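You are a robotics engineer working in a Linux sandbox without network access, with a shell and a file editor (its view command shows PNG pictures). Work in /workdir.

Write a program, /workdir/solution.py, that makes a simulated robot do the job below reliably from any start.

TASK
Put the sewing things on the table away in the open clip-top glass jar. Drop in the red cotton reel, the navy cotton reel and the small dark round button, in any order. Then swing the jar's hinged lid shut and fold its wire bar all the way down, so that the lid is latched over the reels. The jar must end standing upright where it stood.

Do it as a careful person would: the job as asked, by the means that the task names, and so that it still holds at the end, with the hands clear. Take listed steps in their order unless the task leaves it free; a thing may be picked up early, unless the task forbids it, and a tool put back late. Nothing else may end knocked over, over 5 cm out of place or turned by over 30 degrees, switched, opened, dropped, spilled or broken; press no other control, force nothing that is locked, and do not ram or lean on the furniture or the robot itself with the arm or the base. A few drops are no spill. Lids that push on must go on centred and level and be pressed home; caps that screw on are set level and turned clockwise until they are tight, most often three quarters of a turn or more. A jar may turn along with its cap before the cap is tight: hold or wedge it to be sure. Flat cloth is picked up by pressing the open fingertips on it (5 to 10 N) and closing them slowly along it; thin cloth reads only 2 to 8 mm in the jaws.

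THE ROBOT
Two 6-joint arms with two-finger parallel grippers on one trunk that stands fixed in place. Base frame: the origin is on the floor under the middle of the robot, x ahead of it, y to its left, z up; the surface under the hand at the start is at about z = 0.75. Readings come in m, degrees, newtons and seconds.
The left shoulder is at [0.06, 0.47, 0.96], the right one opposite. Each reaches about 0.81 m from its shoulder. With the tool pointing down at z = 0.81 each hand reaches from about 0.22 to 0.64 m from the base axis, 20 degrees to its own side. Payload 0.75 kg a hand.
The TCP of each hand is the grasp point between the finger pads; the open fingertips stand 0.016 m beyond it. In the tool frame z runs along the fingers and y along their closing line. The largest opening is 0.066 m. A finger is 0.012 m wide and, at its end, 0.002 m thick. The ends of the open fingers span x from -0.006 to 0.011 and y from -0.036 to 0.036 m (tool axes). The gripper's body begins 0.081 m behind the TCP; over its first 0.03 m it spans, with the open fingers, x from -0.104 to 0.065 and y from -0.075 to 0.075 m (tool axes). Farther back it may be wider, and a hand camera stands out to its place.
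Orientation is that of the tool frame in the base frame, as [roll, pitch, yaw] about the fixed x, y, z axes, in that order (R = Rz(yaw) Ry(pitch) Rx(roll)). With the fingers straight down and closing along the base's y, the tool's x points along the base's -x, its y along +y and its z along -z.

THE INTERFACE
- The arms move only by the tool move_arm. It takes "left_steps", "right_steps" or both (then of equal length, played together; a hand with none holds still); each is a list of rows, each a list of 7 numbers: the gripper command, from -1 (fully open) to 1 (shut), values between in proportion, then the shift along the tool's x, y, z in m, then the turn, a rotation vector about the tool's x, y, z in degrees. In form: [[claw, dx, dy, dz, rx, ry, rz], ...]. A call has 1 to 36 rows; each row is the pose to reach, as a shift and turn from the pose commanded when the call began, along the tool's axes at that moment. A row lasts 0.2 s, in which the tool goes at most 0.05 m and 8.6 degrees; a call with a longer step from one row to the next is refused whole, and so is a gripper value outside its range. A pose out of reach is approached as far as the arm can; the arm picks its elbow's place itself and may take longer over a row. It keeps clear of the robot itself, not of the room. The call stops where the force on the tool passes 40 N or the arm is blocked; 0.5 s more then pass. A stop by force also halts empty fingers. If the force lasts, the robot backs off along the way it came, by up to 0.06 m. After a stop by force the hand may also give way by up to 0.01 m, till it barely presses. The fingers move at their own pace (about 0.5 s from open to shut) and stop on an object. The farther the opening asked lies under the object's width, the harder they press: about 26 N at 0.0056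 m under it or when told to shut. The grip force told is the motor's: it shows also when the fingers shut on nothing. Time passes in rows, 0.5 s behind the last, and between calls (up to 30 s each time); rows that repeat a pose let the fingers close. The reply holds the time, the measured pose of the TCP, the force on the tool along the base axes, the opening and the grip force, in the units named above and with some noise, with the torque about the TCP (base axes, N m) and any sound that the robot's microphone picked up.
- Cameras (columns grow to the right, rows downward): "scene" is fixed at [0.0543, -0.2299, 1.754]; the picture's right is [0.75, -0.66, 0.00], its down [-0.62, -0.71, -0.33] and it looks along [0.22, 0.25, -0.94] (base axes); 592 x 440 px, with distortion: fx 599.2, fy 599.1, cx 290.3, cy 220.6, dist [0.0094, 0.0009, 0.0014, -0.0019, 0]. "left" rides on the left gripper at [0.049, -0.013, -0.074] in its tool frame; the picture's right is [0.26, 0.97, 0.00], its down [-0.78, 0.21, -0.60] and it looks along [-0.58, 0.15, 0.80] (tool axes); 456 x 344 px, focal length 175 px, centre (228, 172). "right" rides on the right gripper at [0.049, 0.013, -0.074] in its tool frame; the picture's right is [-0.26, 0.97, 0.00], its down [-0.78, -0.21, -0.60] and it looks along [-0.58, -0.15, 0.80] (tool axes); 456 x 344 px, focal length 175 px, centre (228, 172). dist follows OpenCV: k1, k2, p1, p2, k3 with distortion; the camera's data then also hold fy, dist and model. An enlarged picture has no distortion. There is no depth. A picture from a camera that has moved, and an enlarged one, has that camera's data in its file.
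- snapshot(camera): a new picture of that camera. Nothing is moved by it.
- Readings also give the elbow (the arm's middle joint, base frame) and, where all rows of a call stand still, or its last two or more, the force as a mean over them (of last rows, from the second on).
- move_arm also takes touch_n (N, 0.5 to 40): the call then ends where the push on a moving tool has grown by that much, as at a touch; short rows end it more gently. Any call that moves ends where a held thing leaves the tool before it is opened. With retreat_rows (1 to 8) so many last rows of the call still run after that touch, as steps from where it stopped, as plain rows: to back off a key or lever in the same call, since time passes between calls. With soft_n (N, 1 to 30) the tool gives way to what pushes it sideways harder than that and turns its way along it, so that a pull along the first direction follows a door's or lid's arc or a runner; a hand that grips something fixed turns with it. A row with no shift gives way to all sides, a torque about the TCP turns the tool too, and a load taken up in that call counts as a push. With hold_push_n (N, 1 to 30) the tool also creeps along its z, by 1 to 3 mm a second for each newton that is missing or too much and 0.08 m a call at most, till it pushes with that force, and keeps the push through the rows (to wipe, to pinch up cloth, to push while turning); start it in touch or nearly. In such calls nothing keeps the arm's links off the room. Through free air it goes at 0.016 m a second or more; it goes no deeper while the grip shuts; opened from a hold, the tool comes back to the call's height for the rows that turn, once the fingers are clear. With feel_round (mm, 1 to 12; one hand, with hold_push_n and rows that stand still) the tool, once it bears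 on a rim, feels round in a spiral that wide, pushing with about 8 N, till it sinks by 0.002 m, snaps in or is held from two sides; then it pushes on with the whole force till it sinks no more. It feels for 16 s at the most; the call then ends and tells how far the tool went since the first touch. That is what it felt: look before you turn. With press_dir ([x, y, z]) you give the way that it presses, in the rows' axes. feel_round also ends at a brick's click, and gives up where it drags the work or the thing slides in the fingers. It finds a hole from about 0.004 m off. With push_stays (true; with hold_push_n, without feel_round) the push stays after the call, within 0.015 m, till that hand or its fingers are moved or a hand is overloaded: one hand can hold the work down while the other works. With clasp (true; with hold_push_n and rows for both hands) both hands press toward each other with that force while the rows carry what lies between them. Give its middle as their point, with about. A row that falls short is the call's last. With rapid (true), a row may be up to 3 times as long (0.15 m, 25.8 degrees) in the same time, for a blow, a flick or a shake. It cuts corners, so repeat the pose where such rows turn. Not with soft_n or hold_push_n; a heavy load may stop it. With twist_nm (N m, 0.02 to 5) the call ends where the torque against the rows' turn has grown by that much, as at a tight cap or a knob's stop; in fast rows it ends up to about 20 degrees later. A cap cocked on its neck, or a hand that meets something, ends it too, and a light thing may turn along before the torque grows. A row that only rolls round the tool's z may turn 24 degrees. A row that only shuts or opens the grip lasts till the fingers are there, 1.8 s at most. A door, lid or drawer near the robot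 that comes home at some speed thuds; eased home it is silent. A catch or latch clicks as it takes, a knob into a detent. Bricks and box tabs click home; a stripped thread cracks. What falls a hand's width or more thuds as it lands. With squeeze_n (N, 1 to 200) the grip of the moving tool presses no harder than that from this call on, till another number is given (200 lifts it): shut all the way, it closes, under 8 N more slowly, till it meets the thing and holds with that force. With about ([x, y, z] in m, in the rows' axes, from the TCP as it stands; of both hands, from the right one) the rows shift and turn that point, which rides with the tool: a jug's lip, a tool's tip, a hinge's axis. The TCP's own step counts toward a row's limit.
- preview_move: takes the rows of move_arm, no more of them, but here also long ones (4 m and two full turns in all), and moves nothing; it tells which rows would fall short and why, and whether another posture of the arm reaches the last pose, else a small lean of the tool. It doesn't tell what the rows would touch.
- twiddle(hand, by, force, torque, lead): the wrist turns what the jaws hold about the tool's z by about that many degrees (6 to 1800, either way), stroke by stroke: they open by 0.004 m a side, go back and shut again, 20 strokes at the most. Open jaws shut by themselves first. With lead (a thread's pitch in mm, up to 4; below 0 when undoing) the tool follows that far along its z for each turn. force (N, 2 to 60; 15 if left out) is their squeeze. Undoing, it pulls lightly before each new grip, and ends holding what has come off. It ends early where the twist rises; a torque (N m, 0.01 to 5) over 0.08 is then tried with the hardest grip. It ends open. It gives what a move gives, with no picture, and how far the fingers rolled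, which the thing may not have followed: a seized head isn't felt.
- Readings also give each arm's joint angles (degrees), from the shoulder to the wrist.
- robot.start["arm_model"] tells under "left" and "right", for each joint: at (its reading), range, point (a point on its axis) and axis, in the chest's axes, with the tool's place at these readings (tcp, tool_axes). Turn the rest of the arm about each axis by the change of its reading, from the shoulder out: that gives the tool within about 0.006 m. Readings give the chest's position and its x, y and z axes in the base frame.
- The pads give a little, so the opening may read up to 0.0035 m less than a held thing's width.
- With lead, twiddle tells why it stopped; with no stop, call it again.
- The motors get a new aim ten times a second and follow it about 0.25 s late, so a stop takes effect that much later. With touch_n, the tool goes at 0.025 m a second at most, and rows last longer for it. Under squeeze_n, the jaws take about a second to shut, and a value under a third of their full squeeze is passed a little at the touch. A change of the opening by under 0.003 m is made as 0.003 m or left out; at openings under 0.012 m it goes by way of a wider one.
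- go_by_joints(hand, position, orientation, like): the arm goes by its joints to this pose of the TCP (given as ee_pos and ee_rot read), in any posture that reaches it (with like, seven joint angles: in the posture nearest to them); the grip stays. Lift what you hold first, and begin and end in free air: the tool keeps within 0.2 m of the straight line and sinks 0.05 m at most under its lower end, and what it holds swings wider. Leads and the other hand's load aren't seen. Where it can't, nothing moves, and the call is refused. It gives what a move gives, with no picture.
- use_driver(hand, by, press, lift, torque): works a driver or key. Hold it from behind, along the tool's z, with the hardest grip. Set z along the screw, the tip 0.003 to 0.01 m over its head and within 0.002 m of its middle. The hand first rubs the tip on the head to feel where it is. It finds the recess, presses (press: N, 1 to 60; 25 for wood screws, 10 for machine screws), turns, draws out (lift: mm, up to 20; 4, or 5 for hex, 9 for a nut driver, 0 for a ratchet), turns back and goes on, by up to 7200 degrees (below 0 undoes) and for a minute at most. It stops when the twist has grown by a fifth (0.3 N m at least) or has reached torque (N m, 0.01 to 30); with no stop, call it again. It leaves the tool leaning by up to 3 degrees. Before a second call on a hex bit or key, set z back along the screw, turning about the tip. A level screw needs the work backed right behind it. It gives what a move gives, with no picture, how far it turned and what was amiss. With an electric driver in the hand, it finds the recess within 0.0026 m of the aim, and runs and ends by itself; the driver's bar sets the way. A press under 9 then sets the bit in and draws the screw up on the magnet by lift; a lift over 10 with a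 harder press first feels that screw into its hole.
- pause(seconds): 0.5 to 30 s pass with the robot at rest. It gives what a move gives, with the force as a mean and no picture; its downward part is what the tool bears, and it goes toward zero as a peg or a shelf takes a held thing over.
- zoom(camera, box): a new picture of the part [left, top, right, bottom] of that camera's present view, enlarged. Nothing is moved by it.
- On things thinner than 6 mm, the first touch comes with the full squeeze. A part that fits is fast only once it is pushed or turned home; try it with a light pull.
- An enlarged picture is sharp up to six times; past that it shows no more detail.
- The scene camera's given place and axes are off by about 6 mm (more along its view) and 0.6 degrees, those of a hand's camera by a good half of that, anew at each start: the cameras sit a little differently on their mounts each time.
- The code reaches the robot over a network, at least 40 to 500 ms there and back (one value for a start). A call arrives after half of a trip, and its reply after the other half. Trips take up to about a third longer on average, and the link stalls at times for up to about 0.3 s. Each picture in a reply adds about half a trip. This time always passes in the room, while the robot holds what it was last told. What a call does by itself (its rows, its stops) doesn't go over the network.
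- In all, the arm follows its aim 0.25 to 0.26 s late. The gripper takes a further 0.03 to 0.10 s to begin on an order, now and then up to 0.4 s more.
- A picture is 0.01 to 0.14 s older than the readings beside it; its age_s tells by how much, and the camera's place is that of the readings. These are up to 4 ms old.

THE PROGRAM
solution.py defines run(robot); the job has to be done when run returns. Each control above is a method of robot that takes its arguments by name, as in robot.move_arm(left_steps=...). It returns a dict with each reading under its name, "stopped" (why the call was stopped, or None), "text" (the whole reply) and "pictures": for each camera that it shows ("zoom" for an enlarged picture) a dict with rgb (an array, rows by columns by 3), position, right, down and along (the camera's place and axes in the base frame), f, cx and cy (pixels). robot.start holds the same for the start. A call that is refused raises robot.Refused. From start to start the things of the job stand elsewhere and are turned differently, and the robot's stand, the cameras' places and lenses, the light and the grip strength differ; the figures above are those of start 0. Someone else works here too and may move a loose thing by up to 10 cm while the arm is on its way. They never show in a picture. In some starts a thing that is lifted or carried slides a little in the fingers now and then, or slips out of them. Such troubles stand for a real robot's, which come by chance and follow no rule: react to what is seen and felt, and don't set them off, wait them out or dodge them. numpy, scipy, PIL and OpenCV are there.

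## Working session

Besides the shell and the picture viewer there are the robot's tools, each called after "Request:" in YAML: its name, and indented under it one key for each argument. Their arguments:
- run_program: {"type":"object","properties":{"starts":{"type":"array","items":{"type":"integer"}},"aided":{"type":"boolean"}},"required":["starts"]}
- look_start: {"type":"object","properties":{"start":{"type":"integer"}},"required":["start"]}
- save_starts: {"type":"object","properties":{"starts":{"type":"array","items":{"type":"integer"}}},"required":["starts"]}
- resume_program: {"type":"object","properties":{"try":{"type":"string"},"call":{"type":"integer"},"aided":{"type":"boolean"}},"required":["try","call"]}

Start 0 reads:
time_s: 0.0
left_ee_pos: [0.2773, 0.0862, 1.0984]
left_ee_rot: [179.4, -0.3, 180.0]
left_ft_force: [-0.4, -0.6, 0.3]
left_torque: [-0.01, -0.01, -0.01]
left_finger_gap: 0.066
left_gripper_force: 0.1
left_joint angles: [60.5, 18.7, 0.0, 57.1, 0.0, 104.9, 60.4]
left_elbow: [0.135, 0.337, 1.225]
right_ee_pos: [0.3357, -0.2502, 1.1001]
right_ee_rot: [-179.7, -0.4, 180.0]
right_ft_force: [-0.8, -0.6, -0.2]
right_torque: [-0.06, 0.02, 0.02]
right_finger_gap: 0.066
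right_gripper_force: 0.1
right_joint angles: [38.6, -0.5, 0.0, 82.9, 0.0, 98.1, 38.6]
right_elbow: [0.1051, -0.4341, 1.2599]
chest position: [0.0, 0.0, 0.9599]
chest axes: [[1.0, 0.0, 0.0], [0.0, 1.0, 0.0], [0.0, 0.0, 1.0]]
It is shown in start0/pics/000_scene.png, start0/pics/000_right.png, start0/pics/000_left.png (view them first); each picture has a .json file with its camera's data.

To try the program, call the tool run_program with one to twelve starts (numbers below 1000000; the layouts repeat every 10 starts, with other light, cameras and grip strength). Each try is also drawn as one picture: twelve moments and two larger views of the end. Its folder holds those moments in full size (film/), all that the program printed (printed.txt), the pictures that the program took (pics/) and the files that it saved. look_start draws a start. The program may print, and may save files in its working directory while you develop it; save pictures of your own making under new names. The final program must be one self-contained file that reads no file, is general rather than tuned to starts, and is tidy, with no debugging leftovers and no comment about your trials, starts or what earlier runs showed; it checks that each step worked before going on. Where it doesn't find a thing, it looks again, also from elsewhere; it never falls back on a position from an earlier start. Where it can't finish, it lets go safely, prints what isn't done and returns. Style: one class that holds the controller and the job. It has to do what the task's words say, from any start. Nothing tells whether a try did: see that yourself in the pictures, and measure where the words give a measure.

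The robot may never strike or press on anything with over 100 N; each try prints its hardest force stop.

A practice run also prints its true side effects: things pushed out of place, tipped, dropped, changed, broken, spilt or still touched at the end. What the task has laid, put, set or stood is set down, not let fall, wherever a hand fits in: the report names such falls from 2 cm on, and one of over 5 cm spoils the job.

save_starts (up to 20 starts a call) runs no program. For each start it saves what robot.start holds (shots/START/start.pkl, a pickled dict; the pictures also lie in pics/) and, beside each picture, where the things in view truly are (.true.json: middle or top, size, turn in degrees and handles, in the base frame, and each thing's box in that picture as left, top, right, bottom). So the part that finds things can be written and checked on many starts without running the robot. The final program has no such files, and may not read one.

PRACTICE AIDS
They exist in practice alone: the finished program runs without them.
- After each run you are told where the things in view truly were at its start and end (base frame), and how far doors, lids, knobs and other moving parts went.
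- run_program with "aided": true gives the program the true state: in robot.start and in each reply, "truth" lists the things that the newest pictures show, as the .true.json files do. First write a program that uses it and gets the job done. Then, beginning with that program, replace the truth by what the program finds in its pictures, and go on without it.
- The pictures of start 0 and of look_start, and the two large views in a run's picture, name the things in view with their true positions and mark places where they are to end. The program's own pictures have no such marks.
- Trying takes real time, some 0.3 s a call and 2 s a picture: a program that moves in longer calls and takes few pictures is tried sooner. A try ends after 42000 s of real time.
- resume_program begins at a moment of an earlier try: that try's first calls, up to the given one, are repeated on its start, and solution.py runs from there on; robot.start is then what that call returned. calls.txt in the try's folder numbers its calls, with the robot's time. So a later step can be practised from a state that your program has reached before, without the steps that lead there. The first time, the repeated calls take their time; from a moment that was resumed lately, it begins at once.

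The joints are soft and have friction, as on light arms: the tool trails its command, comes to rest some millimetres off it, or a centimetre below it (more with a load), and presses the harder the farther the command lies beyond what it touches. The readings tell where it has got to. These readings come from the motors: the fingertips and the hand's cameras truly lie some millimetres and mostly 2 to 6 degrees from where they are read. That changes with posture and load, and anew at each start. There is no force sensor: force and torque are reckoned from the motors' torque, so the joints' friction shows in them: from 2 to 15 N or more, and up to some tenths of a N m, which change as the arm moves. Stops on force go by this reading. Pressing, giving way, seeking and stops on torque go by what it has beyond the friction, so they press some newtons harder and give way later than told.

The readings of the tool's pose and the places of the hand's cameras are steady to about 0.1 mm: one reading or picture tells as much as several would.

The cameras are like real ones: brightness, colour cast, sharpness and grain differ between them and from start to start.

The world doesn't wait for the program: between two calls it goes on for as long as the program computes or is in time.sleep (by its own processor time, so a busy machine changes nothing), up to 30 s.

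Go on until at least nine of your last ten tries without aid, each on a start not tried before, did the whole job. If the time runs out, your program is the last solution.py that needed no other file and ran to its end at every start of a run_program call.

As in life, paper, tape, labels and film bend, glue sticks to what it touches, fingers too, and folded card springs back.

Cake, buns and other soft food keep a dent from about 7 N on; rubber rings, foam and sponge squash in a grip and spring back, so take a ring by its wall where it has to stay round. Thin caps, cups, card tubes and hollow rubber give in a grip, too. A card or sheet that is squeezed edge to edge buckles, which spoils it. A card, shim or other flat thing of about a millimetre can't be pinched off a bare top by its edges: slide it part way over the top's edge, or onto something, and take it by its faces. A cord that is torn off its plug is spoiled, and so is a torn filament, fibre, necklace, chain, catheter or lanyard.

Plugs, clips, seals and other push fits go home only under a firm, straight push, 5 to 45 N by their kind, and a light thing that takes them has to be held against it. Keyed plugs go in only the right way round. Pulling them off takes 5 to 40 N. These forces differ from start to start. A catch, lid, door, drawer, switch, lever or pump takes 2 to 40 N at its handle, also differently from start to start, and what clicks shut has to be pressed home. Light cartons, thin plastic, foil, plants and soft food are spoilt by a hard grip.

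```bash
cd /workdir; ls -laR . | head -50; cat start0/pics/*.json; nproc; python3 -c "import cv2,scipy,numpy;print(cv2.__version__,scipy.__version__,numpy.__version__)"; python3 --version
```

```text
.:
total 16
drwxr-xr-x  4 agent agent 4096 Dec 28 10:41 .
drwxr-xr-x 22 root  root  4096 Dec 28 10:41 ..
drwxr-xr-x  2 agent agent 4096 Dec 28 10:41 pics
drwxr-xr-x  3 agent agent 4096 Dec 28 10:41 start0

./pics:
total 8
drwxr-xr-x 2 agent agent 4096 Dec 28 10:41 .
drwxr-xr-x 4 agent agent 4096 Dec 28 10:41 ..

./start0:
total 12
drwxr-xr-x 3 agent agent 4096 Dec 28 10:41 .
drwxr-xr-x 4 agent agent 4096 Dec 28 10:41 ..
drwxr-xr-x 2 agent agent 4096 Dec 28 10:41 pics

./start0/pics:
total 900
drwxr-xr-x 2 agent agent   4096 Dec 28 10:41 .
drwxr-xr-x 3 agent agent   4096 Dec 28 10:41 ..
-rw-r--r-- 1 agent agent    195 Jan  1  1970 000_left.json
-rw-r--r-- 1 agent agent 272413 Jan  1  1970 000_left.png
-rw-r--r-- 1 agent agent    200 Jan  1  1970 000_right.json
-rw-r--r-- 1 agent agent 262044 Jan  1  1970 000_right.png
-rw-r--r-- 1 agent agent    276 Jan  1  1970 000_scene.json
-rw-r--r-- 1 agent agent 363772 Jan  1  1970 000_scene.png
{"position": [0.2287, 0.0733, 1.1725], "right": [-0.2553, 0.9668, 0.012], "down": [0.78, 0.1986, 0.5935], "along": [0.5714, 0.1608, -0.8048], "f": 175.4, "cx": 228.0, "cy": 172.0, "age_s": 0.024}{"position": [0.2873, -0.2359, 1.1746], "right": [0.2577, 0.9662, -0.0068], "down": [0.7805, -0.2039, 0.591], "along": [0.5696, -0.1576, -0.8066], "f": 175.4, "cx": 228.0, "cy": 172.0, "age_s": 0.049}{"position": [0.0543, -0.2299, 1.754], "right": [0.7524, -0.6587, 0.0], "down": [-0.6209, -0.7093, -0.3339], "along": [0.2199, 0.2512, -0.9426], "f": 599.2, "cx": 290.3, "cy": 220.6, "fy": 599.1, "dist": [0.0094, 0.0009, 0.0014, -0.0019, 0], "model": "radial",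 "age_s": 0.093}2
4.12.0 1.16.1 2.3.5
Python 3.13.15
```

View /workdir/start0/pics/000_scene.png

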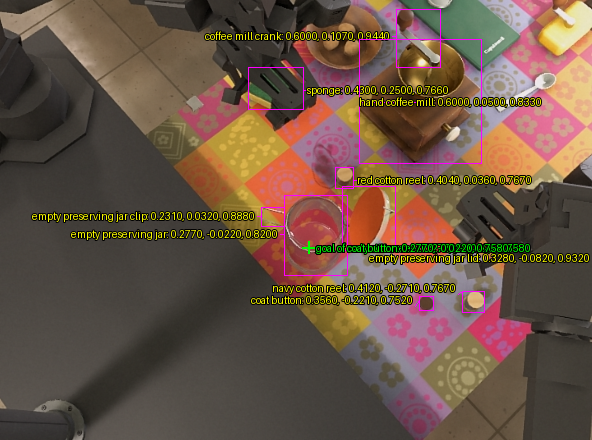

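View /workdir/start0/pics/000_right.png

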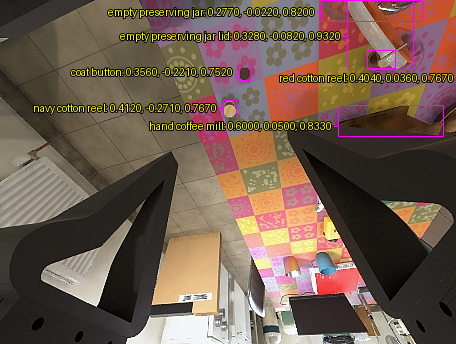

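View /workdir/start0/pics/000_left.png

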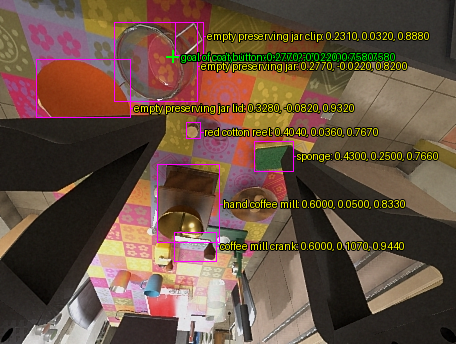

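Request:
save_starts:
  starts: [0,1,2,3,4,5,6,7,8,9,10,11,12,13,14,15,16,17,18,19]

```text
shots/0: start.pkl, pics/000_scene.true.json, pics/000_right.true.json, pics/000_left.true.json
shots/1: start.pkl, pics/000_scene.true.json, pics/000_right.true.json, pics/000_left.true.json
shots/2: start.pkl, pics/000_scene.true.json, pics/000_right.true.json, pics/000_left.true.json
shots/3: start.pkl, pics/000_scene.true.json, pics/000_right.true.json, pics/000_left.true.json
shots/4: start.pkl, pics/000_scene.true.json, pics/000_right.true.json, pics/000_left.true.json
shots/5: start.pkl, pics/000_scene.true.json, pics/000_right.true.json, pics/000_left.true.json
shots/6: start.pkl, pics/000_scene.true.json, pics/000_right.true.json, pics/000_left.true.json
shots/7: start.pkl, pics/000_scene.true.json, pics/000_right.true.json, pics/000_left.true.json
shots/8: start.pkl, pics/000_scene.true.json, pics/000_right.true.json, pics/000_left.true.json
shots/9: start.pkl, pics/000_scene.true.json, pics/000_right.true.json, pics/000_left.true.json
shots/10: start.pkl, pics/000_scene.true.json, pics/000_right.true.json, pics/000_left.true.json
shots/11: start.pkl, pics/000_scene.true.json, pics/000_right.true.json, pics/000_left.true.json
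shots/12: start.pkl, pics/000_scene.true.json, pics/000_right.true.json, pics/000_left.true.json
shots/13: start.pkl, pics/000_scene.true.json, pics/000_right.true.json, pics/000_left.true.json
shots/14: start.pkl, pics/000_scene.true.json, pics/000_right.true.json, pics/000_left.true.json
shots/15: start.pkl, pics/000_scene.true.json, pics/000_right.true.json, pics/000_left.true.json
shots/16: start.pkl, pics/000_scene.true.json, pics/000_right.true.json, pics/000_left.true.json
shots/17: start.pkl, pics/000_scene.true.json, pics/000_right.true.json, pics/000_left.true.json
shots/18: start.pkl, pics/000_scene.true.json, pics/000_right.true.json, pics/000_left.true.json
shots/19: start.pkl, pics/000_scene.true.json, pics/000_right.true.json, pics/000_left.true.json
```

```bash
cd /workdir; ls shots/0 shots/0/pics; cat shots/0/pics/000_scene.true.json; echo; python3 -c "
import pickle,pprint
s=pickle.load(open('shots/0/start.pkl','rb'))
for k,v in s.items():
    if k=='pictures':
        for c,p in v.items(): print(c,{a:(b.shape if a=='rgb' else b) for a,b in p.items()})
    else: print(k); pprint.pprint(v,width=200)
"
```

```text
shots/0:
pics
start.pkl

shots/0/pics:
000_left.json
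000_left.png
000_left.true.json
000_right.json
000_right.png
000_right.true.json
000_scene.json
000_scene.png
000_scene.true.json
{"time_s": 0.0, "things": [{"name": "red cotton reel", "centre": [0.404, 0.036, 0.767], "size": [0.028, 0.028, 0.034], "yaw": 158.0, "tilt": 0, "foot_top_z": [0.75, 0.784], "box": [335, 167, 353, 188]}, {"name": "empty preserving jar", "centre": [0.277, -0.022, 0.82], "size": [0.1, 0.1, 0.14], "yaw": -139.0, "tilt": 0, "foot_top_z": [0.75, 0.89], "box": [284, 195, 347, 275]}, {"name": "navy cotton reel", "centre": [0.412, -0.271, 0.767], "size": [0.028, 0.028, 0.034], "yaw": -37.0, "tilt": 0, "foot_top_z": [0.75, 0.784], "box": [462, 291, 484, 312]}, {"name": "coat button", "centre": [0.356, -0.221, 0.752], "size": [0.024, 0.024, 0.005], "yaw": -113.0, "tilt": 0, "foot_top_z": [0.75, 0.755], "box": [419, 296, 433, 310]}, {"name": "empty preserving jar lid", "centre": [0.328, -0.082, 0.932], "handles": [[0.338, -0.094, 0.966]], "moves": "turns", "axis": [0.76, 0.65, 0.0], "pivot": [0.31, -0.06, 0.89], "now": 115.0, "shut_open": [0.0, 115.0], "box": [342, 186, 395, 250]}, {"name": "empty preserving jar clip", "centre": [0.231, 0.032, 0.888], "handles": [[0.229, 0.035, 0.89]], "moves": "turns", "axis": [0.76, 0.65, 0.0], "pivot": [0.243, 0.017, 0.879], "now": 110.0, "shut_open": [0.0, 110.0], "box": [261, 207, 284, 226]}, {"name": "coffee mill crank", "centre": [0.6, 0.107, 0.944], "handles": [[0.6, 0.125, 0.953]], "moves": "turns", "axis": [0.0, 0.0, -1.0], "pivot": [0.6, 0.05, 0.917], "now": -0.0, "shut_open": [0.0, 360.0], "box": [396, 9, 440, 67]}, {"name": "sponge", "centre": [0.43, 0.25, 0.766], "corners": [[0.473, 0.218, 0.753], [0.443, 0.302, 0.753], [0.387, 0.282, 0.767], [0.417, 0.198, 0.779]], "top_z": 0.782, "box": [248, 67, 303, 109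]}, {"name": "hand coffee mill", "centre": [0.6, 0.05, 0.833], "size": [0.15, 0.15, 0.167], "yaw": 0.0, "tilt": 0, "foot_top_z": [0.75, 0.917], "box": [359, 39, 481, 163]}]}
stopped
None
text
('time_s: 0.0\n'
 'left_ee_pos: [0.2773, 0.0862, 1.0984]\n'
 'left_ee_rot: [179.4, -0.3, 180.0]\n'
 'left_ft_force: [-0.4, -0.6, 0.3]\n'
 'left_torque: [-0.01, -0.01, -0.01]\n'
 'left_finger_gap: 0.066\n'
 'left_gripper_force: 0.1\n'
 'left_joint angles: [60.5, 18.7, 0.0, 57.1, 0.0, 104.9, 60.4]\n'
 'left_elbow: [0.135, 0.337, 1.225]\n'
 'right_ee_pos: [0.3357, -0.2502, 1.1001]\n'
 'right_ee_rot: [-179.7, -0.4, 180.0]\n'
 'right_ft_force: [-0.8, -0.6, -0.2]\n'
 'right_torque: [-0.06, 0.02, 0.02]\n'
 'right_finger_gap: 0.066\n'
 'right_gripper_force: 0.1\n'
 'right_joint angles: [38.6, -0.5, 0.0, 82.9, 0.0, 98.1, 38.6]\n'
 'right_elbow: [0.1051, -0.4341, 1.2599]\n'
 'chest position: [0.0, 0.0, 0.9599]\n'
 'chest axes: [[1.0, 0.0, 0.0], [0.0, 1.0, 0.0], [0.0, 0.0, 1.0]]')
time_s
0.0
left_ee_pos
[0.2773, 0.0862, 1.0984]
left_ee_rot
[179.4, -0.3, 180.0]
left_ft_force
[-0.4, -0.6, 0.3]
left_torque
[-0.01, -0.01, -0.01]
left_finger_gap
0.066
left_gripper_force
0.1
left_joint angles
[60.5, 18.7, 0.0, 57.1, 0.0, 104.9, 60.4]
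left_elbow
[0.135, 0.337, 1.225]
right_ee_pos
[0.3357, -0.2502, 1.1001]
right_ee_rot
[-179.7, -0.4, 180.0]
right_ft_force
[-0.8, -0.6, -0.2]
right_torque
[-0.06, 0.02, 0.02]
right_finger_gap
0.066
right_gripper_force
0.1
right_joint angles
[38.6, -0.5, 0.0, 82.9, 0.0, 98.1, 38.6]
right_elbow
[0.1051, -0.4341, 1.2599]
chest position
[0.0, 0.0, 0.9599]
chest axes
[[1.0, 0.0, 0.0], [0.0, 1.0, 0.0], [0.0, 0.0, 1.0]]
scene {'position': array([ 0.0543, -0.2299,  1.754 ]), 'right': array([ 0.7524, -0.6587,  0.    ]), 'down': array([-0.6209, -0.7093, -0.3339]), 'along': array([ 0.2199,  0.2512, -0.9426]), 'f': 599.2, 'cx': 290.3, 'cy': 220.6, 'fy': 599.1, 'dist': array([ 0.0094,  0.0009,  0.0014, -0.0019,  0.    ]), 'model': 'radial', 'age_s': 0.093, 'rgb': (440, 592, 3)}
right {'position': array([ 0.2873, -0.2359,  1.1746]), 'right': array([ 0.2577,  0.9662, -0.0068]), 'down': array([ 0.7805, -0.2039,  0.591 ]), 'along': array([ 0.5696, -0.1576, -0.8066]), 'f': 175.4, 'cx': 228.0, 'cy': 172.0, 'age_s': 0.049, 'rgb': (344, 456, 3)}
left {'position': array([0.2287, 0.0733, 1.1725]), 'right': array([-0.2553,  0.9668,  0.012 ]), 'down': array([0.78  , 0.1986, 0.5935]), 'along': array([ 0.5714,  0.1608, -0.8048]), 'f': 175.4, 'cx': 228.0, 'cy': 172.0, 'age_s': 0.024, 'rgb': (344, 456, 3)}
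arm_model
{'left': {'at': [60.49, 18.74, 0.0, 57.12, 0.0, 104.85, 60.45],
          'axis': [[0.0, 0.0, -1.0], [0.8703, 0.4926, 0.0], [0.0, 0.0, 0.0], [0.8703, 0.4926, 0.0], [-0.4777, 0.8439, -0.2443], [0.8703, 0.4926, 0.0], [0.0061, -0.0108, 0.9999]],
          'point': [[0.06, 0.47, -0.0481], [0.06, 0.47, 0.0], [0.06, 0.47, 0.0], [0.1352, 0.3371, 0.265], [0.2308, 0.1683, 0.3138], [0.2785, 0.0839, 0.3383], [0.2779, 0.085, 0.2335]],
          'range': [[-175.0, 175.0], [-104.0, 70.0], [0.0, 0.0], [2.0, 178.0], [-175.0, 175.0], [-105.0, 126.0], [-175.0, 175.0]],
          'slides': [False, False, False, False, False, False, False],
          'tcp': [0.2774, 0.0861, 0.1385],
          'tool_axes': [[-1.0, -0.0001, 0.0053], [-0.0001, 0.9999, 0.0108], [-0.0053, 0.0108, -0.9999]]},
 'right': {'at': [38.57, -0.46, 0.0, 82.9, 0.04, 98.07, 38.55],
           'axis': [[0.0, 0.0, 1.0], [-0.6234, 0.7819, 0.0], [0.0, 0.0, 0.0], [-0.6234, 0.7819, 0.0], [0.7751, 0.618, 0.1317], [-0.6235, 0.7818, 0.0007], [-0.0073, -0.0048, -1.0]],
           'point': [[0.06, -0.47, -0.048], [0.06, -0.47, 0.0], [0.06, -0.47, 0.0], [0.1047, -0.4344, 0.3005], [0.2597, -0.3108, 0.3268], [0.3372, -0.249, 0.34], [0.3364, -0.2495, 0.2352]],
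           'range': [[-175.0, 175.0], [-104.0, 70.0], [0.0, 0.0], [2.0, 178.0], [-175.0, 175.0], [-105.0, 126.0], [-175.0, 175.0]],
           'slides': [False, False, False, False, False, False, False],
           'tcp': [0.3358, -0.25, 0.1402],
           'tool_axes': [[-1.0, 0.0005, 0.0065], [0.0005, 1.0, -0.0048], [-0.0065, -0.0048, -1.0]]}}
```

```bash
cd /workdir; mkdir -p tmp; python3 -c "
import json,pickle,numpy as np
from PIL import Image
for i in range(20):
    t={}
    for c in ['scene','left','right']:
        for x in json.load(open(f'shots/{i}/pics/000_{c}.true.json'))['things']: t[x['name']]=x
    s=pickle.load(open(f'shots/{i}/start.pkl','rb'))
    print('---',i, s['left_ee_pos'],s['right_ee_pos'],s['pictures']['scene']['position'],s['chest position'], s['pictures']['scene']['f'])
    for n,x in t.items():
        print('   ',n,{k:v for k,v in x.items() if k not in('name','box','tilt','moves','corners')})
for k in range(0,20,4):
    ims=[Image.open(f'shots/{i}/pics/000_scene.png') for i in range(k,k+4)]
    W=Image.new('RGB',(592*2,880))
    for j,im in enumerate(ims): W.paste(im,((j%2)*592,(j//2)*440))
    W.save(f'tmp/m{k}.png')
" | head -150
```

```text
--- 0 [0.2773, 0.0862, 1.0984] [0.3357, -0.2502, 1.1001] [ 0.0543 -0.2299  1.754 ] [0.0, 0.0, 0.9599] 599.2
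    red cotton reel {'centre': [0.404, 0.036, 0.767], 'size': [0.028, 0.028, 0.034], 'yaw': 158.0, 'foot_top_z': [0.75, 0.784]}
    empty preserving jar {'centre': [0.277, -0.022, 0.82], 'size': [0.1, 0.1, 0.14], 'yaw': -139.0, 'foot_top_z': [0.75, 0.89]}
    navy cotton reel {'centre': [0.412, -0.271, 0.767], 'size': [0.028, 0.028, 0.034], 'yaw': -37.0, 'foot_top_z': [0.75, 0.784]}
    coat button {'centre': [0.356, -0.221, 0.752], 'size': [0.024, 0.024, 0.005], 'yaw': -113.0, 'foot_top_z': [0.75, 0.755]}
    empty preserving jar lid {'centre': [0.328, -0.082, 0.932], 'handles': [[0.338, -0.094, 0.966]], 'axis': [0.76, 0.65, 0.0], 'pivot': [0.31, -0.06, 0.89], 'now': 115.0, 'shut_open': [0.0, 115.0]}
    empty preserving jar clip {'centre': [0.231, 0.032, 0.888], 'handles': [[0.229, 0.035, 0.89]], 'axis': [0.76, 0.65, 0.0], 'pivot': [0.243, 0.017, 0.879], 'now': 110.0, 'shut_open': [0.0, 110.0]}
    coffee mill crank {'centre': [0.6, 0.107, 0.944], 'handles': [[0.6, 0.125, 0.953]], 'axis': [0.0, 0.0, -1.0], 'pivot': [0.6, 0.05, 0.917], 'now': -0.0, 'shut_open': [0.0, 360.0]}
    sponge {'centre': [0.43, 0.25, 0.766], 'top_z': 0.782}
    hand coffee mill {'centre': [0.6, 0.05, 0.833], 'size': [0.15, 0.15, 0.167], 'yaw': 0.0, 'foot_top_z': [0.75, 0.917]}
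--- 1 [0.2774, 0.0854, 1.0753] [0.2656, -0.1169, 1.0761] [ 0.3886 -0.1266  1.7271] [0.0, 0.0002, 0.96] 544.7
    red cotton reel {'centre': [0.451, 0.134, 0.767], 'size': [0.028, 0.028, 0.034], 'yaw': 7.0, 'foot_top_z': [0.75, 0.784]}
    empty preserving jar {'centre': [0.362, 0.001, 0.82], 'size': [0.1, 0.1, 0.14], 'yaw': 36.0, 'foot_top_z': [0.75, 0.89]}
    navy cotton reel {'centre': [0.441, -0.121, 0.767], 'size': [0.028, 0.028, 0.034], 'yaw': -107.0, 'foot_top_z': [0.75, 0.784]}
    coat button {'centre': [0.256, -0.166, 0.752], 'size': [0.024, 0.024, 0.005], 'yaw': -126.0, 'foot_top_z': [0.75, 0.755]}
    empty preserving jar lid {'centre': [0.316, 0.065, 0.932], 'handles': [[0.306, 0.077, 0.966]], 'axis': [-0.81, -0.59, 0.0], 'pivot': [0.333, 0.041, 0.89], 'now': 115.0, 'shut_open': [0.0, 115.0]}
    empty preserving jar clip {'centre': [0.404, -0.056, 0.888], 'handles': [[0.406, -0.059, 0.89]], 'axis': [-0.81, -0.59, 0.0], 'pivot': [0.393, -0.041, 0.879], 'now': 110.0, 'shut_open': [0.0, 110.0]}
    coffee mill crank {'centre': [0.65, 0.157, 0.944], 'handles': [[0.65, 0.175, 0.953]], 'axis': [0.0, 0.0, -1.0], 'pivot': [0.65, 0.1, 0.917], 'now': -0.0, 'shut_open': [0.0, 360.0]}
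    sponge {'centre': [0.48, 0.3, 0.766], 'top_z': 0.782}
--- 2 [0.2765, 0.0882, 1.0755] [0.3024, -0.1844, 1.077] [ 0.2666 -0.1271  1.7544] [0.0002, -0.0001, 0.9599] 599.2
    red cotton reel {'centre': [0.375, 0.072, 0.767], 'size': [0.028, 0.028, 0.034], 'yaw': 37.0, 'foot_top_z': [0.75, 0.784]}
    empty preserving jar {'centre': [0.41, -0.04, 0.82], 'size': [0.1, 0.1, 0.14], 'yaw': 126.0, 'foot_top_z': [0.75, 0.89]}
    navy cotton reel {'centre': [0.233, -0.171, 0.767], 'size': [0.028, 0.028, 0.034], 'yaw': 139.0, 'foot_top_z': [0.75, 0.784]}
    coat button {'centre': [0.41, -0.166, 0.752], 'size': [0.024, 0.024, 0.005], 'yaw': 159.0, 'foot_top_z': [0.75, 0.755]}
    empty preserving jar lid {'centre': [0.346, -0.087, 0.932], 'handles': [[0.334, -0.096, 0.966]], 'axis': [0.59, -0.81, 0.0], 'pivot': [0.37, -0.07, 0.89], 'now': 115.0, 'shut_open': [0.0, 115.0]}
    empty preserving jar clip {'centre': [0.467, 0.002, 0.888], 'handles': [[0.47, 0.004, 0.89]], 'axis': [0.59, -0.81, 0.0], 'pivot': [0.452, -0.009, 0.879], 'now': 110.0, 'shut_open': [0.0, 110.0]}
    coffee mill crank {'centre': [0.6, 0.107, 0.944], 'handles': [[0.6, 0.125, 0.953]], 'axis': [0.0, 0.0, -1.0], 'pivot': [0.6, 0.05, 0.917], 'now': -0.0, 'shut_open': [0.0, 360.0]}
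    sponge {'centre': [0.43, 0.25, 0.766], 'top_z': 0.782}
    hand coffee mill {'centre': [0.6, 0.05, 0.833], 'size': [0.15, 0.15, 0.167], 'yaw': 0.0, 'foot_top_z': [0.75, 0.917]}
    coffee mill drawer {'centre': [0.6, 0.025, 0.792], 'size': [0.1, 0.14, 0.06], 'yaw': 0.0, 'foot_top_z': [0.762, 0.822], 'handles': [[0.6, -0.037, 0.792]]}
--- 3 [0.2617, 0.1258, 1.076] [0.3084, -0.1741, 1.1283] [0.4866 0.1979 1.7714] [0.0001, -0.0002, 0.9599] 583.2
    red cotton reel {'centre': [0.488, 0.147, 0.767], 'size': [0.028, 0.028, 0.034], 'yaw': -35.0, 'foot_top_z': [0.75, 0.784]}
    empty preserving jar {'centre': [0.41, -0.008, 0.82], 'size': [0.1, 0.1, 0.14], 'yaw': 76.0, 'foot_top_z': [0.75, 0.89]}
    navy cotton reel {'centre': [0.586, -0.204, 0.767], 'size': [0.028, 0.028, 0.034], 'yaw': -148.0, 'foot_top_z': [0.75, 0.784]}
    coat button {'centre': [0.272, -0.028, 0.752], 'size': [0.024, 0.024, 0.005], 'yaw': 87.0, 'foot_top_z': [0.75, 0.755]}
    empty preserving jar lid {'centre': [0.334, 0.011, 0.932], 'handles': [[0.318, 0.015, 0.966]], 'axis': [-0.25, -0.97, 0.0], 'pivot': [0.362, 0.004, 0.89], 'now': 115.0, 'shut_open': [0.0, 115.0]}
    empty preserving jar clip {'centre': [0.479, -0.025, 0.888], 'handles': [[0.482, -0.026, 0.89]], 'axis': [-0.25, -0.97, 0.0], 'pivot': [0.46, -0.021, 0.879], 'now': 110.0, 'shut_open': [0.0, 110.0]}
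    sponge {'centre': [0.53, 0.3, 0.766], 'top_z': 0.782}
--- 4 [0.2796, 0.0769, 1.0759] [0.2584, -0.132, 1.128] [ 0.0027 -0.1861  2.118 ] [0.0, -0.0, 0.96] 599.2
    red cotton reel {'centre': [0.213, 0.151, 0.767], 'size': [0.028, 0.028, 0.034], 'yaw': 43.0, 'foot_top_z': [0.75, 0.784]}
    empty preserving jar {'centre': [0.374, -0.011, 0.82], 'size': [0.1, 0.1, 0.14], 'yaw': 54.0, 'foot_top_z': [0.75, 0.89]}
    navy cotton reel {'centre': [0.409, -0.224, 0.767], 'size': [0.028, 0.028, 0.034], 'yaw': 48.0, 'foot_top_z': [0.75, 0.784]}
    coat button {'centre': [0.242, 0.067, 0.752], 'size': [0.024, 0.024, 0.005], 'yaw': 150.0, 'foot_top_z': [0.75, 0.755]}
    empty preserving jar lid {'centre': [0.31, 0.035, 0.932], 'handles': [[0.297, 0.044, 0.966]], 'axis': [-0.58, -0.81, 0.0], 'pivot': [0.333, 0.018, 0.89], 'now': 115.0, 'shut_open': [0.0, 115.0]}
    empty preserving jar clip {'centre': [0.431, -0.052, 0.888], 'handles': [[0.434, -0.055, 0.89]], 'axis': [-0.58, -0.81, 0.0], 'pivot': [0.416, -0.041, 0.879], 'now': 110.0, 'shut_open': [0.0, 110.0]}
    coffee mill crank {'centre': [0.6, 0.157, 0.944], 'handles': [[0.6, 0.175, 0.953]], 'axis': [0.0, 0.0, -1.0], 'pivot': [0.6, 0.1, 0.917], 'now': -0.0, 'shut_open': [0.0, 360.0]}
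    sponge {'centre': [0.43, 0.3, 0.766], 'top_z': 0.782}
    hand coffee mill {'centre': [0.6, 0.1, 0.833], 'size': [0.15, 0.15, 0.167], 'yaw': 0.0, 'foot_top_z': [0.75, 0.917]}
    coffee mill drawer {'centre': [0.6, 0.075, 0.792], 'size': [0.1, 0.14, 0.06], 'yaw': 0.0, 'foot_top_z': [0.762, 0.822], 'handles': [[0.6, 0.013, 0.792]]}
--- 5 [0.3296, 0.2582, 1.1095] [0.2839, -0.0588, 1.0752] [ 0.5897 -0.0702  2.0734] [-0.0002, 0.0002, 0.96] 599.2
    red cotton reel {'centre': [0.295, 0.155, 0.767], 'size': [0.028, 0.028, 0.034], 'yaw': -57.0, 'foot_top_z': [0.75, 0.784]}
    empty preserving jar {'centre': [0.416, 0.146, 0.82], 'size': [0.1, 0.1, 0.14], 'yaw': 7.0, 'foot_top_z': [0.75, 0.89]}
    navy cotton reel {'centre': [0.295, -0.146, 0.767], 'size': [0.028, 0.028, 0.034], 'yaw': -115.0, 'foot_top_z': [0.75, 0.784]}
    coat button {'centre': [0.279, 0.046, 0.752], 'size': [0.024, 0.024, 0.005], 'yaw': -102.0, 'foot_top_z': [0.75, 0.755]}
    empty preserving jar lid {'centre': [0.406, 0.224, 0.932], 'handles': [[0.404, 0.24, 0.966]], 'axis': [-0.99, -0.13, 0.0], 'pivot': [0.41, 0.196, 0.89], 'now': 115.0, 'shut_open': [0.0, 115.0]}
    empty preserving jar clip {'centre': [0.425, 0.076, 0.888], 'handles': [[0.425, 0.072, 0.89]], 'axis': [-0.99, -0.13, 0.0], 'pivot': [0.423, 0.094, 0.879], 'now': 110.0, 'shut_open': [0.0, 110.0]}
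    coffee mill crank {'centre': [0.6, 0.157, 0.944], 'handles': [[0.6, 0.175, 0.953]], 'axis': [0.0, 0.0, -1.0], 'pivot': [0.6, 0.1, 0.917], 'now': -0.0, 'shut_open': [0.0, 360.0]}
    sponge {'centre': [0.43, 0.3, 0.766], 'top_z': 0.782}
    walnut {'centre': [0.6, 0.275, 0.769], 'size': [0.033, 0.028, 0.029], 'yaw': 0.0, 'foot_top_z': [0.755, 0.784]}
    hand coffee mill {'centre': [0.6, 0.1, 0.833], 'size': [0.15, 0.15, 0.167], 'yaw': 0.0, 'foot_top_z': [0.75, 0.917]}
    walnut dish {'centre': [0.6, 0.3, 0.768], 'size': [0.15, 0.143, 0.037], 'yaw': -90.0, 'foot_top_z': [0.75, 0.787]}
    coffee mill drawer {'centre': [0.6, 0.075, 0.792], 'size': [0.1, 0.14, 0.06], 'yaw': 0.0, 'foot_top_z': [0.762, 0.822], 'handles': [[0.6, 0.013, 0.792]]}
--- 6 [0.3989, 0.4228, 1.1121] [0.396, -0.4702, 1.037] [0.0598 0.1029 1.9074] [-0.0, 0.0001, 0.96] 451.3
    red cotton reel {'centre': [0.308, 0.298, 0.767], 'size': [0.028, 0.028, 0.034], 'yaw': 30.0, 'foot_top_z': [0.75, 0.784]}
    empty preserving jar {'centre': [0.315, 0.174, 0.82], 'size': [0.1, 0.1, 0.14], 'yaw': 144.0, 'foot_top_z': [0.75, 0.89]}
    navy cotton reel {'centre': [0.314, -0.084, 0.767], 'size': [0.028, 0.028, 0.034], 'yaw': -171.0, 'foot_top_z': [0.75, 0.784]}
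    coat button {'centre': [0.308, 0.051, 0.752], 'size': [0.024, 0.024, 0.005], 'yaw': 39.0, 'foot_top_z': [0.75, 0.755]}
    empty preserving jar lid {'centre': [0.269, 0.11, 0.932], 'handles': [[0.26, 0.097, 0.966]], 'axis': [0.81, -0.58, 0.0], 'pivot': [0.286, 0.133, 0.89], 'now': 115.0, 'shut_open': [0.0, 115.0]}
    empty preserving jar clip {'centre': [0.356, 0.232, 0.888], 'handles': [[0.358, 0.235, 0.89]], 'axis': [0.81, -0.58, 0.0], 'pivot': [0.345, 0.216, 0.879], 'now': 110.0, 'shut_open': [0.0, 110.0]}
    coffee mill crank {'centre': [0.6, 0.207, 0.944], 'handles': [[0.6, 0.225, 0.953]], 'axis': [0.0, 0.0, -1.0], 'pivot': [0.6, 0.15, 0.917], 'now': -0.0, 'shut_open': [0.0, 360.0]}
    sponge {'centre': [0.43, 0.35, 0.766], 'top_z': 0.782}
    walnut {'centre': [0.622, 0.363, 0.769], 'size': [0.033, 0.028, 0.029], 'yaw': 120.0, 'foot_top_z': [0.755, 0.784]}
    walnut dish {'centre': [0.6, 0.35, 0.768], 'size': [0.15, 0.143, 0.037], 'yaw': -90.0, 'foot_top_z': [0.75, 0.787]}
--- 7 [0.3093, 0.3236, 1.1567] [0.3956, -0.4701, 1.0366] [ 0.462  -0.0822  1.8683] [-0.0001, 0.0001, 0.96] 599.2
    red cotton reel {'centre': [0.31, 0.339, 0.767], 'size': [0.028, 0.028, 0.034], 'yaw': 39.0, 'foot_top_z': [0.75, 0.784]}
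    empty preserving jar {'centre': [0.415, 0.153, 0.82], 'size': [0.1, 0.1, 0.14], 'yaw': -154.0, 'foot_top_z': [0.75, 0.89]}
    navy cotton reel {'centre': [0.355, -0.216, 0.767], 'size': [0.028, 0.028, 0.034], 'yaw': 8.0, 'foot_top_z': [0.75, 0.784]}
    coat button {'centre': [0.275, 0.137, 0.752], 'size': [0.024, 0.024, 0.005], 'yaw': 100.0, 'foot_top_z': [0.75, 0.755]}
    empty preserving jar lid {'centre': [0.449, 0.082, 0.932], 'handles': [[0.456, 0.068, 0.966]], 'axis': [0.9, 0.43, 0.0], 'pivot': [0.437, 0.108, 0.89], 'now': 115.0, 'shut_open': [0.0, 115.0]}
    empty preserving jar clip {'centre': [0.384, 0.217, 0.888], 'handles': [[0.383, 0.22, 0.89]], 'axis': [0.9, 0.43, 0.0], 'pivot': [0.393, 0.2, 0.879], 'now': 110.0, 'shut_open': [0.0, 110.0]}
    coffee mill crank {'centre': [0.6, 0.207, 0.944], 'handles': [[0.6, 0.225, 0.953]], 'axis': [0.0, 0.0, -1.0], 'pivot': [0.6, 0.15, 0.917], 'now': -0.0, 'shut_open': [0.0, 360.0]}
    sponge {'centre': [0.43, 0.35, 0.766], 'top_z': 0.782}
--- 8 [0.269, 0.1102, 1.0763] [0.278, -0.0818, 1.0755] [0.2942 0.178  2.0993] [-0.0001, -0.0001, 0.96] 599.2
    red cotton reel {'centre': [0.351, 0.202, 0.767], 'size': [0.028, 0.028, 0.034], 'yaw': 69.0, 'foot_top_z': [0.75, 0.784]}
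    empty preserving jar {'centre': [0.322, 0.044, 0.82], 'size': [0.1, 0.1, 0.14], 'yaw': -30.0, 'foot_top_z': [0.75, 0.89]}
    navy cotton reel {'centre': [0.379, -0.145, 0.767], 'size': [0.028, 0.028, 0.034], 'yaw': -4.0, 'foot_top_z': [0.75, 0.784]}
    coat button {'centre': [0.443, -0.07, 0.752], 'size': [0.024, 0.024, 0.005], 'yaw': 55.0, 'foot_top_z': [0.75, 0.755]}
    empty preserving jar lid {'centre': [0.361, 0.113, 0.932], 'handles': [[0.369, 0.126, 0.966]], 'axis': [-0.87, 0.49, 0.0], 'pivot': [0.347, 0.087, 0.89], 'now': 115.0, 'shut_open': [0.0, 115.0]}
    empty preserving jar clip {'centre': [0.287, -0.018, 0.888], 'handles': [[0.285, -0.021, 0.89]], 'axis': [-0.87, 0.49, 0.0], 'pivot': [0.296, -0.001, 0.879], 'now': 110.0, 'shut_open': [0.0, 110.0]}
    coffee mill crank {'centre': [0.6, 0.157, 0.944], 'handles': [[0.6, 0.175, 0.953]], 'axis': [0.0, 0.0, -1.0], 'pivot': [0.6, 0.1, 0.917], 'now': -0.0, 'shut_open': [0.0, 360.0]}
    sponge {'centre': [0.43, 0.3, 0.766], 'top_z': 0.782}
    hand coffee mill {'centre': [0.6, 0.1, 0.833], 'size': [0.15, 0.15, 0.167], 'yaw': 0.0, 'foot_top_z': [0.75, 0.917]}
    coffee mill drawer {'centre': [0.6, 0.075, 0.792], 'size': [0.1, 0.14, 0.06], 'yaw': 0.0, 'foot_top_z': [0.762, 0.822], 'handles': [[0.6, 0.013, 0.792]]}
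--- 9 [0.2737, 0.096, 1.0757] [0.3031, -0.1837, 1.1131] [ 0.4084 -0.1139  2.0908] [-0.0004, 0.0001, 0.96] 599.2
    red cotton reel {'centre': [0.328, 0.115, 0.767], 'size': [0.028, 0.028, 0.034], 'yaw': -136.0, 'foot_top_z': [0.75, 0.784]}
    empty preserving jar {'centre': [0.407, -0.004, 0.82], 'size': [0.1, 0.1, 0.14], 'yaw': -81.0, 'foot_top_z': [0.75, 0.89]}
    navy cotton reel {'centre': [0.503, -0.084, 0.767], 'size': [0.028, 0.028, 0.034], 'yaw': -106.0, 'foot_top_z': [0.75, 0.784]}
    coat button {'centre': [0.459, -0.153, 0.752], 'size': [0.024, 0.024, 0.005], 'yaw': -11.0, 'foot_top_z': [0.75, 0.755]}
    empty preserving jar lid {'centre': [0.485, 0.008, 0.932], 'handles': [[0.5, 0.011, 0.966]], 'axis': [-0.15, 0.99, 0.0], 'pivot': [0.456, 0.004, 0.89], 'now': 115.0, 'shut_open': [0.0, 115.0]}
    empty preserving jar clip {'centre': [0.337, -0.015, 0.888], 'handles': [[0.333, -0.016, 0.89]], 'axis': [-0.15, 0.99, 0.0], 'pivot': [0.356, -0.012, 0.879], 'now': 110.0, 'shut_open': [0.0, 110.0]}
    coffee mill crank {'centre': [0.65, 0.157, 0.944], 'handles': [[0.65, 0.175, 0.953]], 'axis': [0.0, 0.0, -1.0], 'pivot': [0.65, 0.1, 0.917], 'now': -0.0, 'shut_open': [0.0, 360.0]}
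    sponge {'centre': [0.48, 0.3, 0.766], 'top_z': 0.782}
--- 10 [0.2793, 0.0787, 1.076] [0.3079, -0.1747, 1.0766] [ 0.4364 -0.2247  2.1016] [0.0001, 0.0001, 0.96] 599.2
    red cotton reel {'centre': [0.404, 0.036, 0.767], 'size': [0.028, 0.028, 0.034], 'yaw': 158.0, 'foot_top_z': [0.75, 0.784]}
    empty preserving jar {'centre': [0.277, -0.022, 0.82], 'size': [0.1, 0.1, 0.14], 'yaw': -139.0, 'foot_top_z': [0.75, 0.89]}
    navy cotton reel {'centre': [0.412, -0.271, 0.767], 'size': [0.028, 0.028, 0.034], 'yaw': -37.0, 'foot_top_z': [0.75, 0.784]}
    coat button {'centre': [0.356, -0.221, 0.752], 'size': [0.024, 0.024, 0.005], 'yaw': -113.0, 'foot_top_z': [0.75, 0.755]}
    empty preserving jar lid {'centre': [0.328, -0.082, 0.932], 'handles': [[0.338, -0.094, 0.966]], 'axis': [0.76, 0.65, 0.0], 'pivot': [0.31, -0.06, 0.89], 'now': 115.0, 'shut_open': [0.0, 115.0]}
    empty preserving jar clip {'centre': [0.231, 0.032, 0.888], 'handles': [[0.229, 0.035, 0.89]], 'axis': [0.76, 0.65, 0.0], 'pivot': [0.243, 0.017, 0.879], 'now': 110.0, 'shut_open': [0.0, 110.0]}
    coffee mill crank {'centre': [0.6, 0.107, 0.944], 'handles': [[0.6, 0.125, 0.953]], 'axis': [0.0, 0.0, -1.0], 'pivot': [0.6, 0.05, 0.917], 'now': -0.0, 'shut_open': [0.0, 360.0]}
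    sponge {'centre': [0.43, 0.25, 0.766], 'top_z': 0.782}
    hand coffee mill {'centre': [0.6, 0.05, 0.833], 'size': [0.15, 0.15, 0.167], 'yaw': 0.0, 'foot_top_z': [0.75, 0.917]}
    coffee mill drawer {'centre': [0.6, 0.025, 0.792], 'size': [0.1, 0.14, 0.06], 'yaw': 0.0, 'foot_top_z': [0.762, 0.822], 'handles': [[0.6, -0.037, 0.792]]}
--- 11 [0.264, 0.1202, 1.0765] [0.2683, -0.111, 1.1237] [0.3911 0.1083 1.7244] [0.0001, -0.0001, 0.9601] 575.0
    red cotton reel {'centre': [0.451, 0.134, 0.767], 'size': [0.028, 0.028, 0.034], 'yaw': 7.0, 'foot_top_z': [0.75, 0.784]}
    empty preserving jar {'centre': [0.362, 0.001, 0.82], 'size': [0.1, 0.1, 0.14], 'yaw': 36.0, 'foot_top_z': [0.75, 0.89]}
    navy cotton reel {'centre': [0.441, -0.121, 0.767], 'size': [0.028, 0.028, 0.034], 'yaw': -107.0, 'foot_top_z': [0.75, 0.784]}
    coat button {'centre': [0.256, -0.166, 0.752], 'size': [0.024, 0.024, 0.005], 'yaw': -126.0, 'foot_top_z': [0.75, 0.755]}
    empty preserving jar lid {'centre': [0.316, 0.065, 0.932], 'handles': [[0.307, 0.077, 0.966]], 'axis': [-0.81, -0.59, 0.0], 'pivot': [0.333, 0.041, 0.89], 'now': 115.0, 'shut_open': [0.0, 115.0]}
    empty preserving jar clip {'centre': [0.404, -0.056, 0.888], 'handles': [[0.406, -0.059, 0.89]], 'axis': [-0.81, -0.59, 0.0], 'pivot': [0.393, -0.041, 0.879], 'now': 110.0, 'shut_open': [0.0, 110.0]}
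    coffee mill crank {'centre': [0.65, 0.157, 0.944], 'handles': [[0.65, 0.175, 0.953]], 'axis': [0.0, 0.0, -1.0], 'pivot': [0.65, 0.1, 0.917], 'now': -0.0, 'shut_open': [0.0, 360.0]}
    sponge {'centre': [0.48, 0.3, 0.766], 'top_z': 0.782}
--- 12 [0.2837, 0.0625, 1.0748] [0.3557, -0.2205, 1.0773] [ 0.432  -0.1448  2.0823] [0.0, -0.0001, 0.96] 599.2
    red cotton reel {'centre': [0.375, 0.072, 0.767], 'size': [0.028, 0.028, 0.034], 'yaw': 37.0, 'foot_top_z': [0.75, 0.784]}
    empty preserving jar {'centre': [0.41, -0.04, 0.82], 'size': [0.1, 0.1, 0.14], 'yaw': 126.0, 'foot_top_z': [0.75, 0.89]}
    navy cotton reel {'centre': [0.233, -0.171, 0.767], 'size': [0.028, 0.028, 0.034], 'yaw': 139.0, 'foot_top_z': [0.75, 0.784]}
    coat button {'centre': [0.41, -0.166, 0.752], 'size': [0.024, 0.024, 0.005], 'yaw': 159.0, 'foot_top_z': [0.75, 0.755]}
    empty preserving jar lid {'centre': [0.346, -0.087, 0.932], 'handles': [[0.334, -0.096, 0.966]], 'axis': [0.59, -0.81, 0.0], 'pivot': [0.37, -0.07, 0.89], 'now': 115.0, 'shut_open': [0.0, 115.0]}
    empty preserving jar clip {'centre': [0.467, 0.002, 0.888], 'handles': [[0.47, 0.004, 0.89]], 'axis': [0.59, -0.81, 0.0], 'pivot': [0.452, -0.009, 0.879], 'now': 110.0, 'shut_open': [0.0, 110.0]}
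    coffee mill crank {'centre': [0.6, 0.107, 0.944], 'handles': [[0.6, 0.125, 0.953]], 'axis': [0.0, 0.0, -1.0], 'pivot': [0.6, 0.05, 0.917], 'now': -0.0, 'shut_open': [0.0, 360.0]}
    sponge {'centre': [0.43, 0.25, 0.766], 'top_z': 0.782}
    hand coffee mill {'centre': [0.6, 0.05, 0.833], 'size': [0.15, 0.15, 0.167], 'yaw': 0.0, 'foot_top_z': [0.75, 0.917]}
    coffee mill drawer {'centre': [0.6, 0.025, 0.792], 'size': [0.1, 0.14, 0.06], 'yaw': 0.0, 'foot_top_z': [0.762, 0.822], 'handles': [[0.6, -0.037, 0.792]]}
--- 13 [0.2753, 0.0925, 1.0752] [0.2727, -0.0984, 1.1032] [ 0.5397 -0.2625  1.757 ] [0.0001, 0.0001, 0.96] 460.9
    red cotton reel {'centre': [0.488, 0.147, 0.767], 'size': [0.028, 0.028, 0.034], 'yaw': -35.0, 'foot_top_z': [0.75, 0.784]}
    empty preserving jar {'centre': [0.41, -0.008, 0.82], 'size': [0.1, 0.1, 0.14], 'yaw': 76.0, 'foot_top_z': [0.75, 0.89]}
    navy cotton reel {'centre': [0.586, -0.204, 0.767], 'size': [0.028, 0.028, 0.034], 'yaw': -148.0, 'foot_top_z': [0.75, 0.784]}
    coat button {'centre': [0.272, -0.028, 0.752], 'size': [0.024, 0.024, 0.005], 'yaw': 87.0, 'foot_top_z': [0.75, 0.755]}
    empty preserving jar lid {'centre': [0.334, 0.011, 0.932], 'handles': [[0.318, 0.015, 0.966]], 'axis': [-0.25, -0.97, 0.0], 'pivot': [0.362, 0.004, 0.89], 'now': 115.0, 'shut_open': [0.0, 115.0]}
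    empty preserving jar clip {'centre': [0.479, -0.025, 0.888], 'handles': [[0.482, -0.026, 0.89]], 'axis': [-0.25, -0.97, 0.0], 'pivot': [0.46, -0.021, 0.879], 'now': 110.0, 'shut_open': [0.0, 110.0]}
    coffee mill crank {'centre': [0.7, 0.157, 0.944], 'handles': [[0.7, 0.175, 0.953]], 'axis': [0.0, 0.0, -1.0], 'pivot': [0.7, 0.1, 0.917], 'now': -0.0, 'shut_open': [0.0, 360.0]}
    sponge {'centre': [0.53, 0.3, 0.766], 'top_z': 0.782}
--- 14 [0.2796, 0.077, 1.076] [0.3154, -0.1621, 1.0772] [ 0.2667 -0.2316  1.7689] [0.0001, -0.0001, 0.9599] 590.9
    red cotton reel {'centre': [0.213, 0.151, 0.767], 'size': [0.028, 0.028, 0.034], 'yaw': 43.0, 'foot_top_z': [0.75, 0.784]}
    empty preserving jar {'centre': [0.374, -0.011, 0.82], 'size': [0.1, 0.1, 0.14], 'yaw': 54.0, 'foot_top_z': [0.75, 0.89]}
    navy cotton reel {'centre': [0.409, -0.224, 0.767], 'size': [0.028, 0.028, 0.034], 'yaw': 48.0, 'foot_top_z': [0.75, 0.784]}
    coat button {'centre': [0.242, 0.067, 0.752], 'size': [0.024, 0.024, 0.005], 'yaw': 150.0, 'foot_top_z': [0.75, 0.755]}
    empty preserving jar lid {'centre': [0.31, 0.035, 0.932], 'handles': [[0.297, 0.044, 0.966]], 'axis': [-0.58, -0.81, 0.0], 'pivot': [0.333, 0.018, 0.89], 'now': 115.0, 'shut_open': [0.0, 115.0]}
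    empty preserving jar clip {'centre': [0.431, -0.052, 0.888], 'handles': [[0.434, -0.055, 0.89]], 'axis': [-0.58, -0.81, 0.0], 'pivot': [0.416, -0.041, 0.879], 'now': 110.0, 'shut_open': [0.0, 110.0]}
    coffee mill crank {'centre': [0.6, 0.157, 0.944], 'handles': [[0.6, 0.175, 0.953]], 'axis': [0.0, 0.0, -1.0], 'pivot': [0.6, 0.1, 0.917], 'now': -0.0, 'shut_open': [0.0, 360.0]}Exception ignored on flushing sys.stdout:
BrokenPipeError: [Errno 32] Broken pipe
```

```bash
cd /workdir; python3 -c "
from PIL import Image
for k in range(0,20,4):
    ims=[Image.open(f'shots/{i}/pics/000_scene.png') for i in range(k,k+4)]
    W=Image.new('RGB',(592*2,880))
    for j,im in enumerate(ims): W.paste(im,((j%2)*592,(j//2)*440))
    W.save(f'tmp/m{k}.png')
"; ls tmp
```

```text
m0.png
m12.png
m16.png
m4.png
m8.png
```

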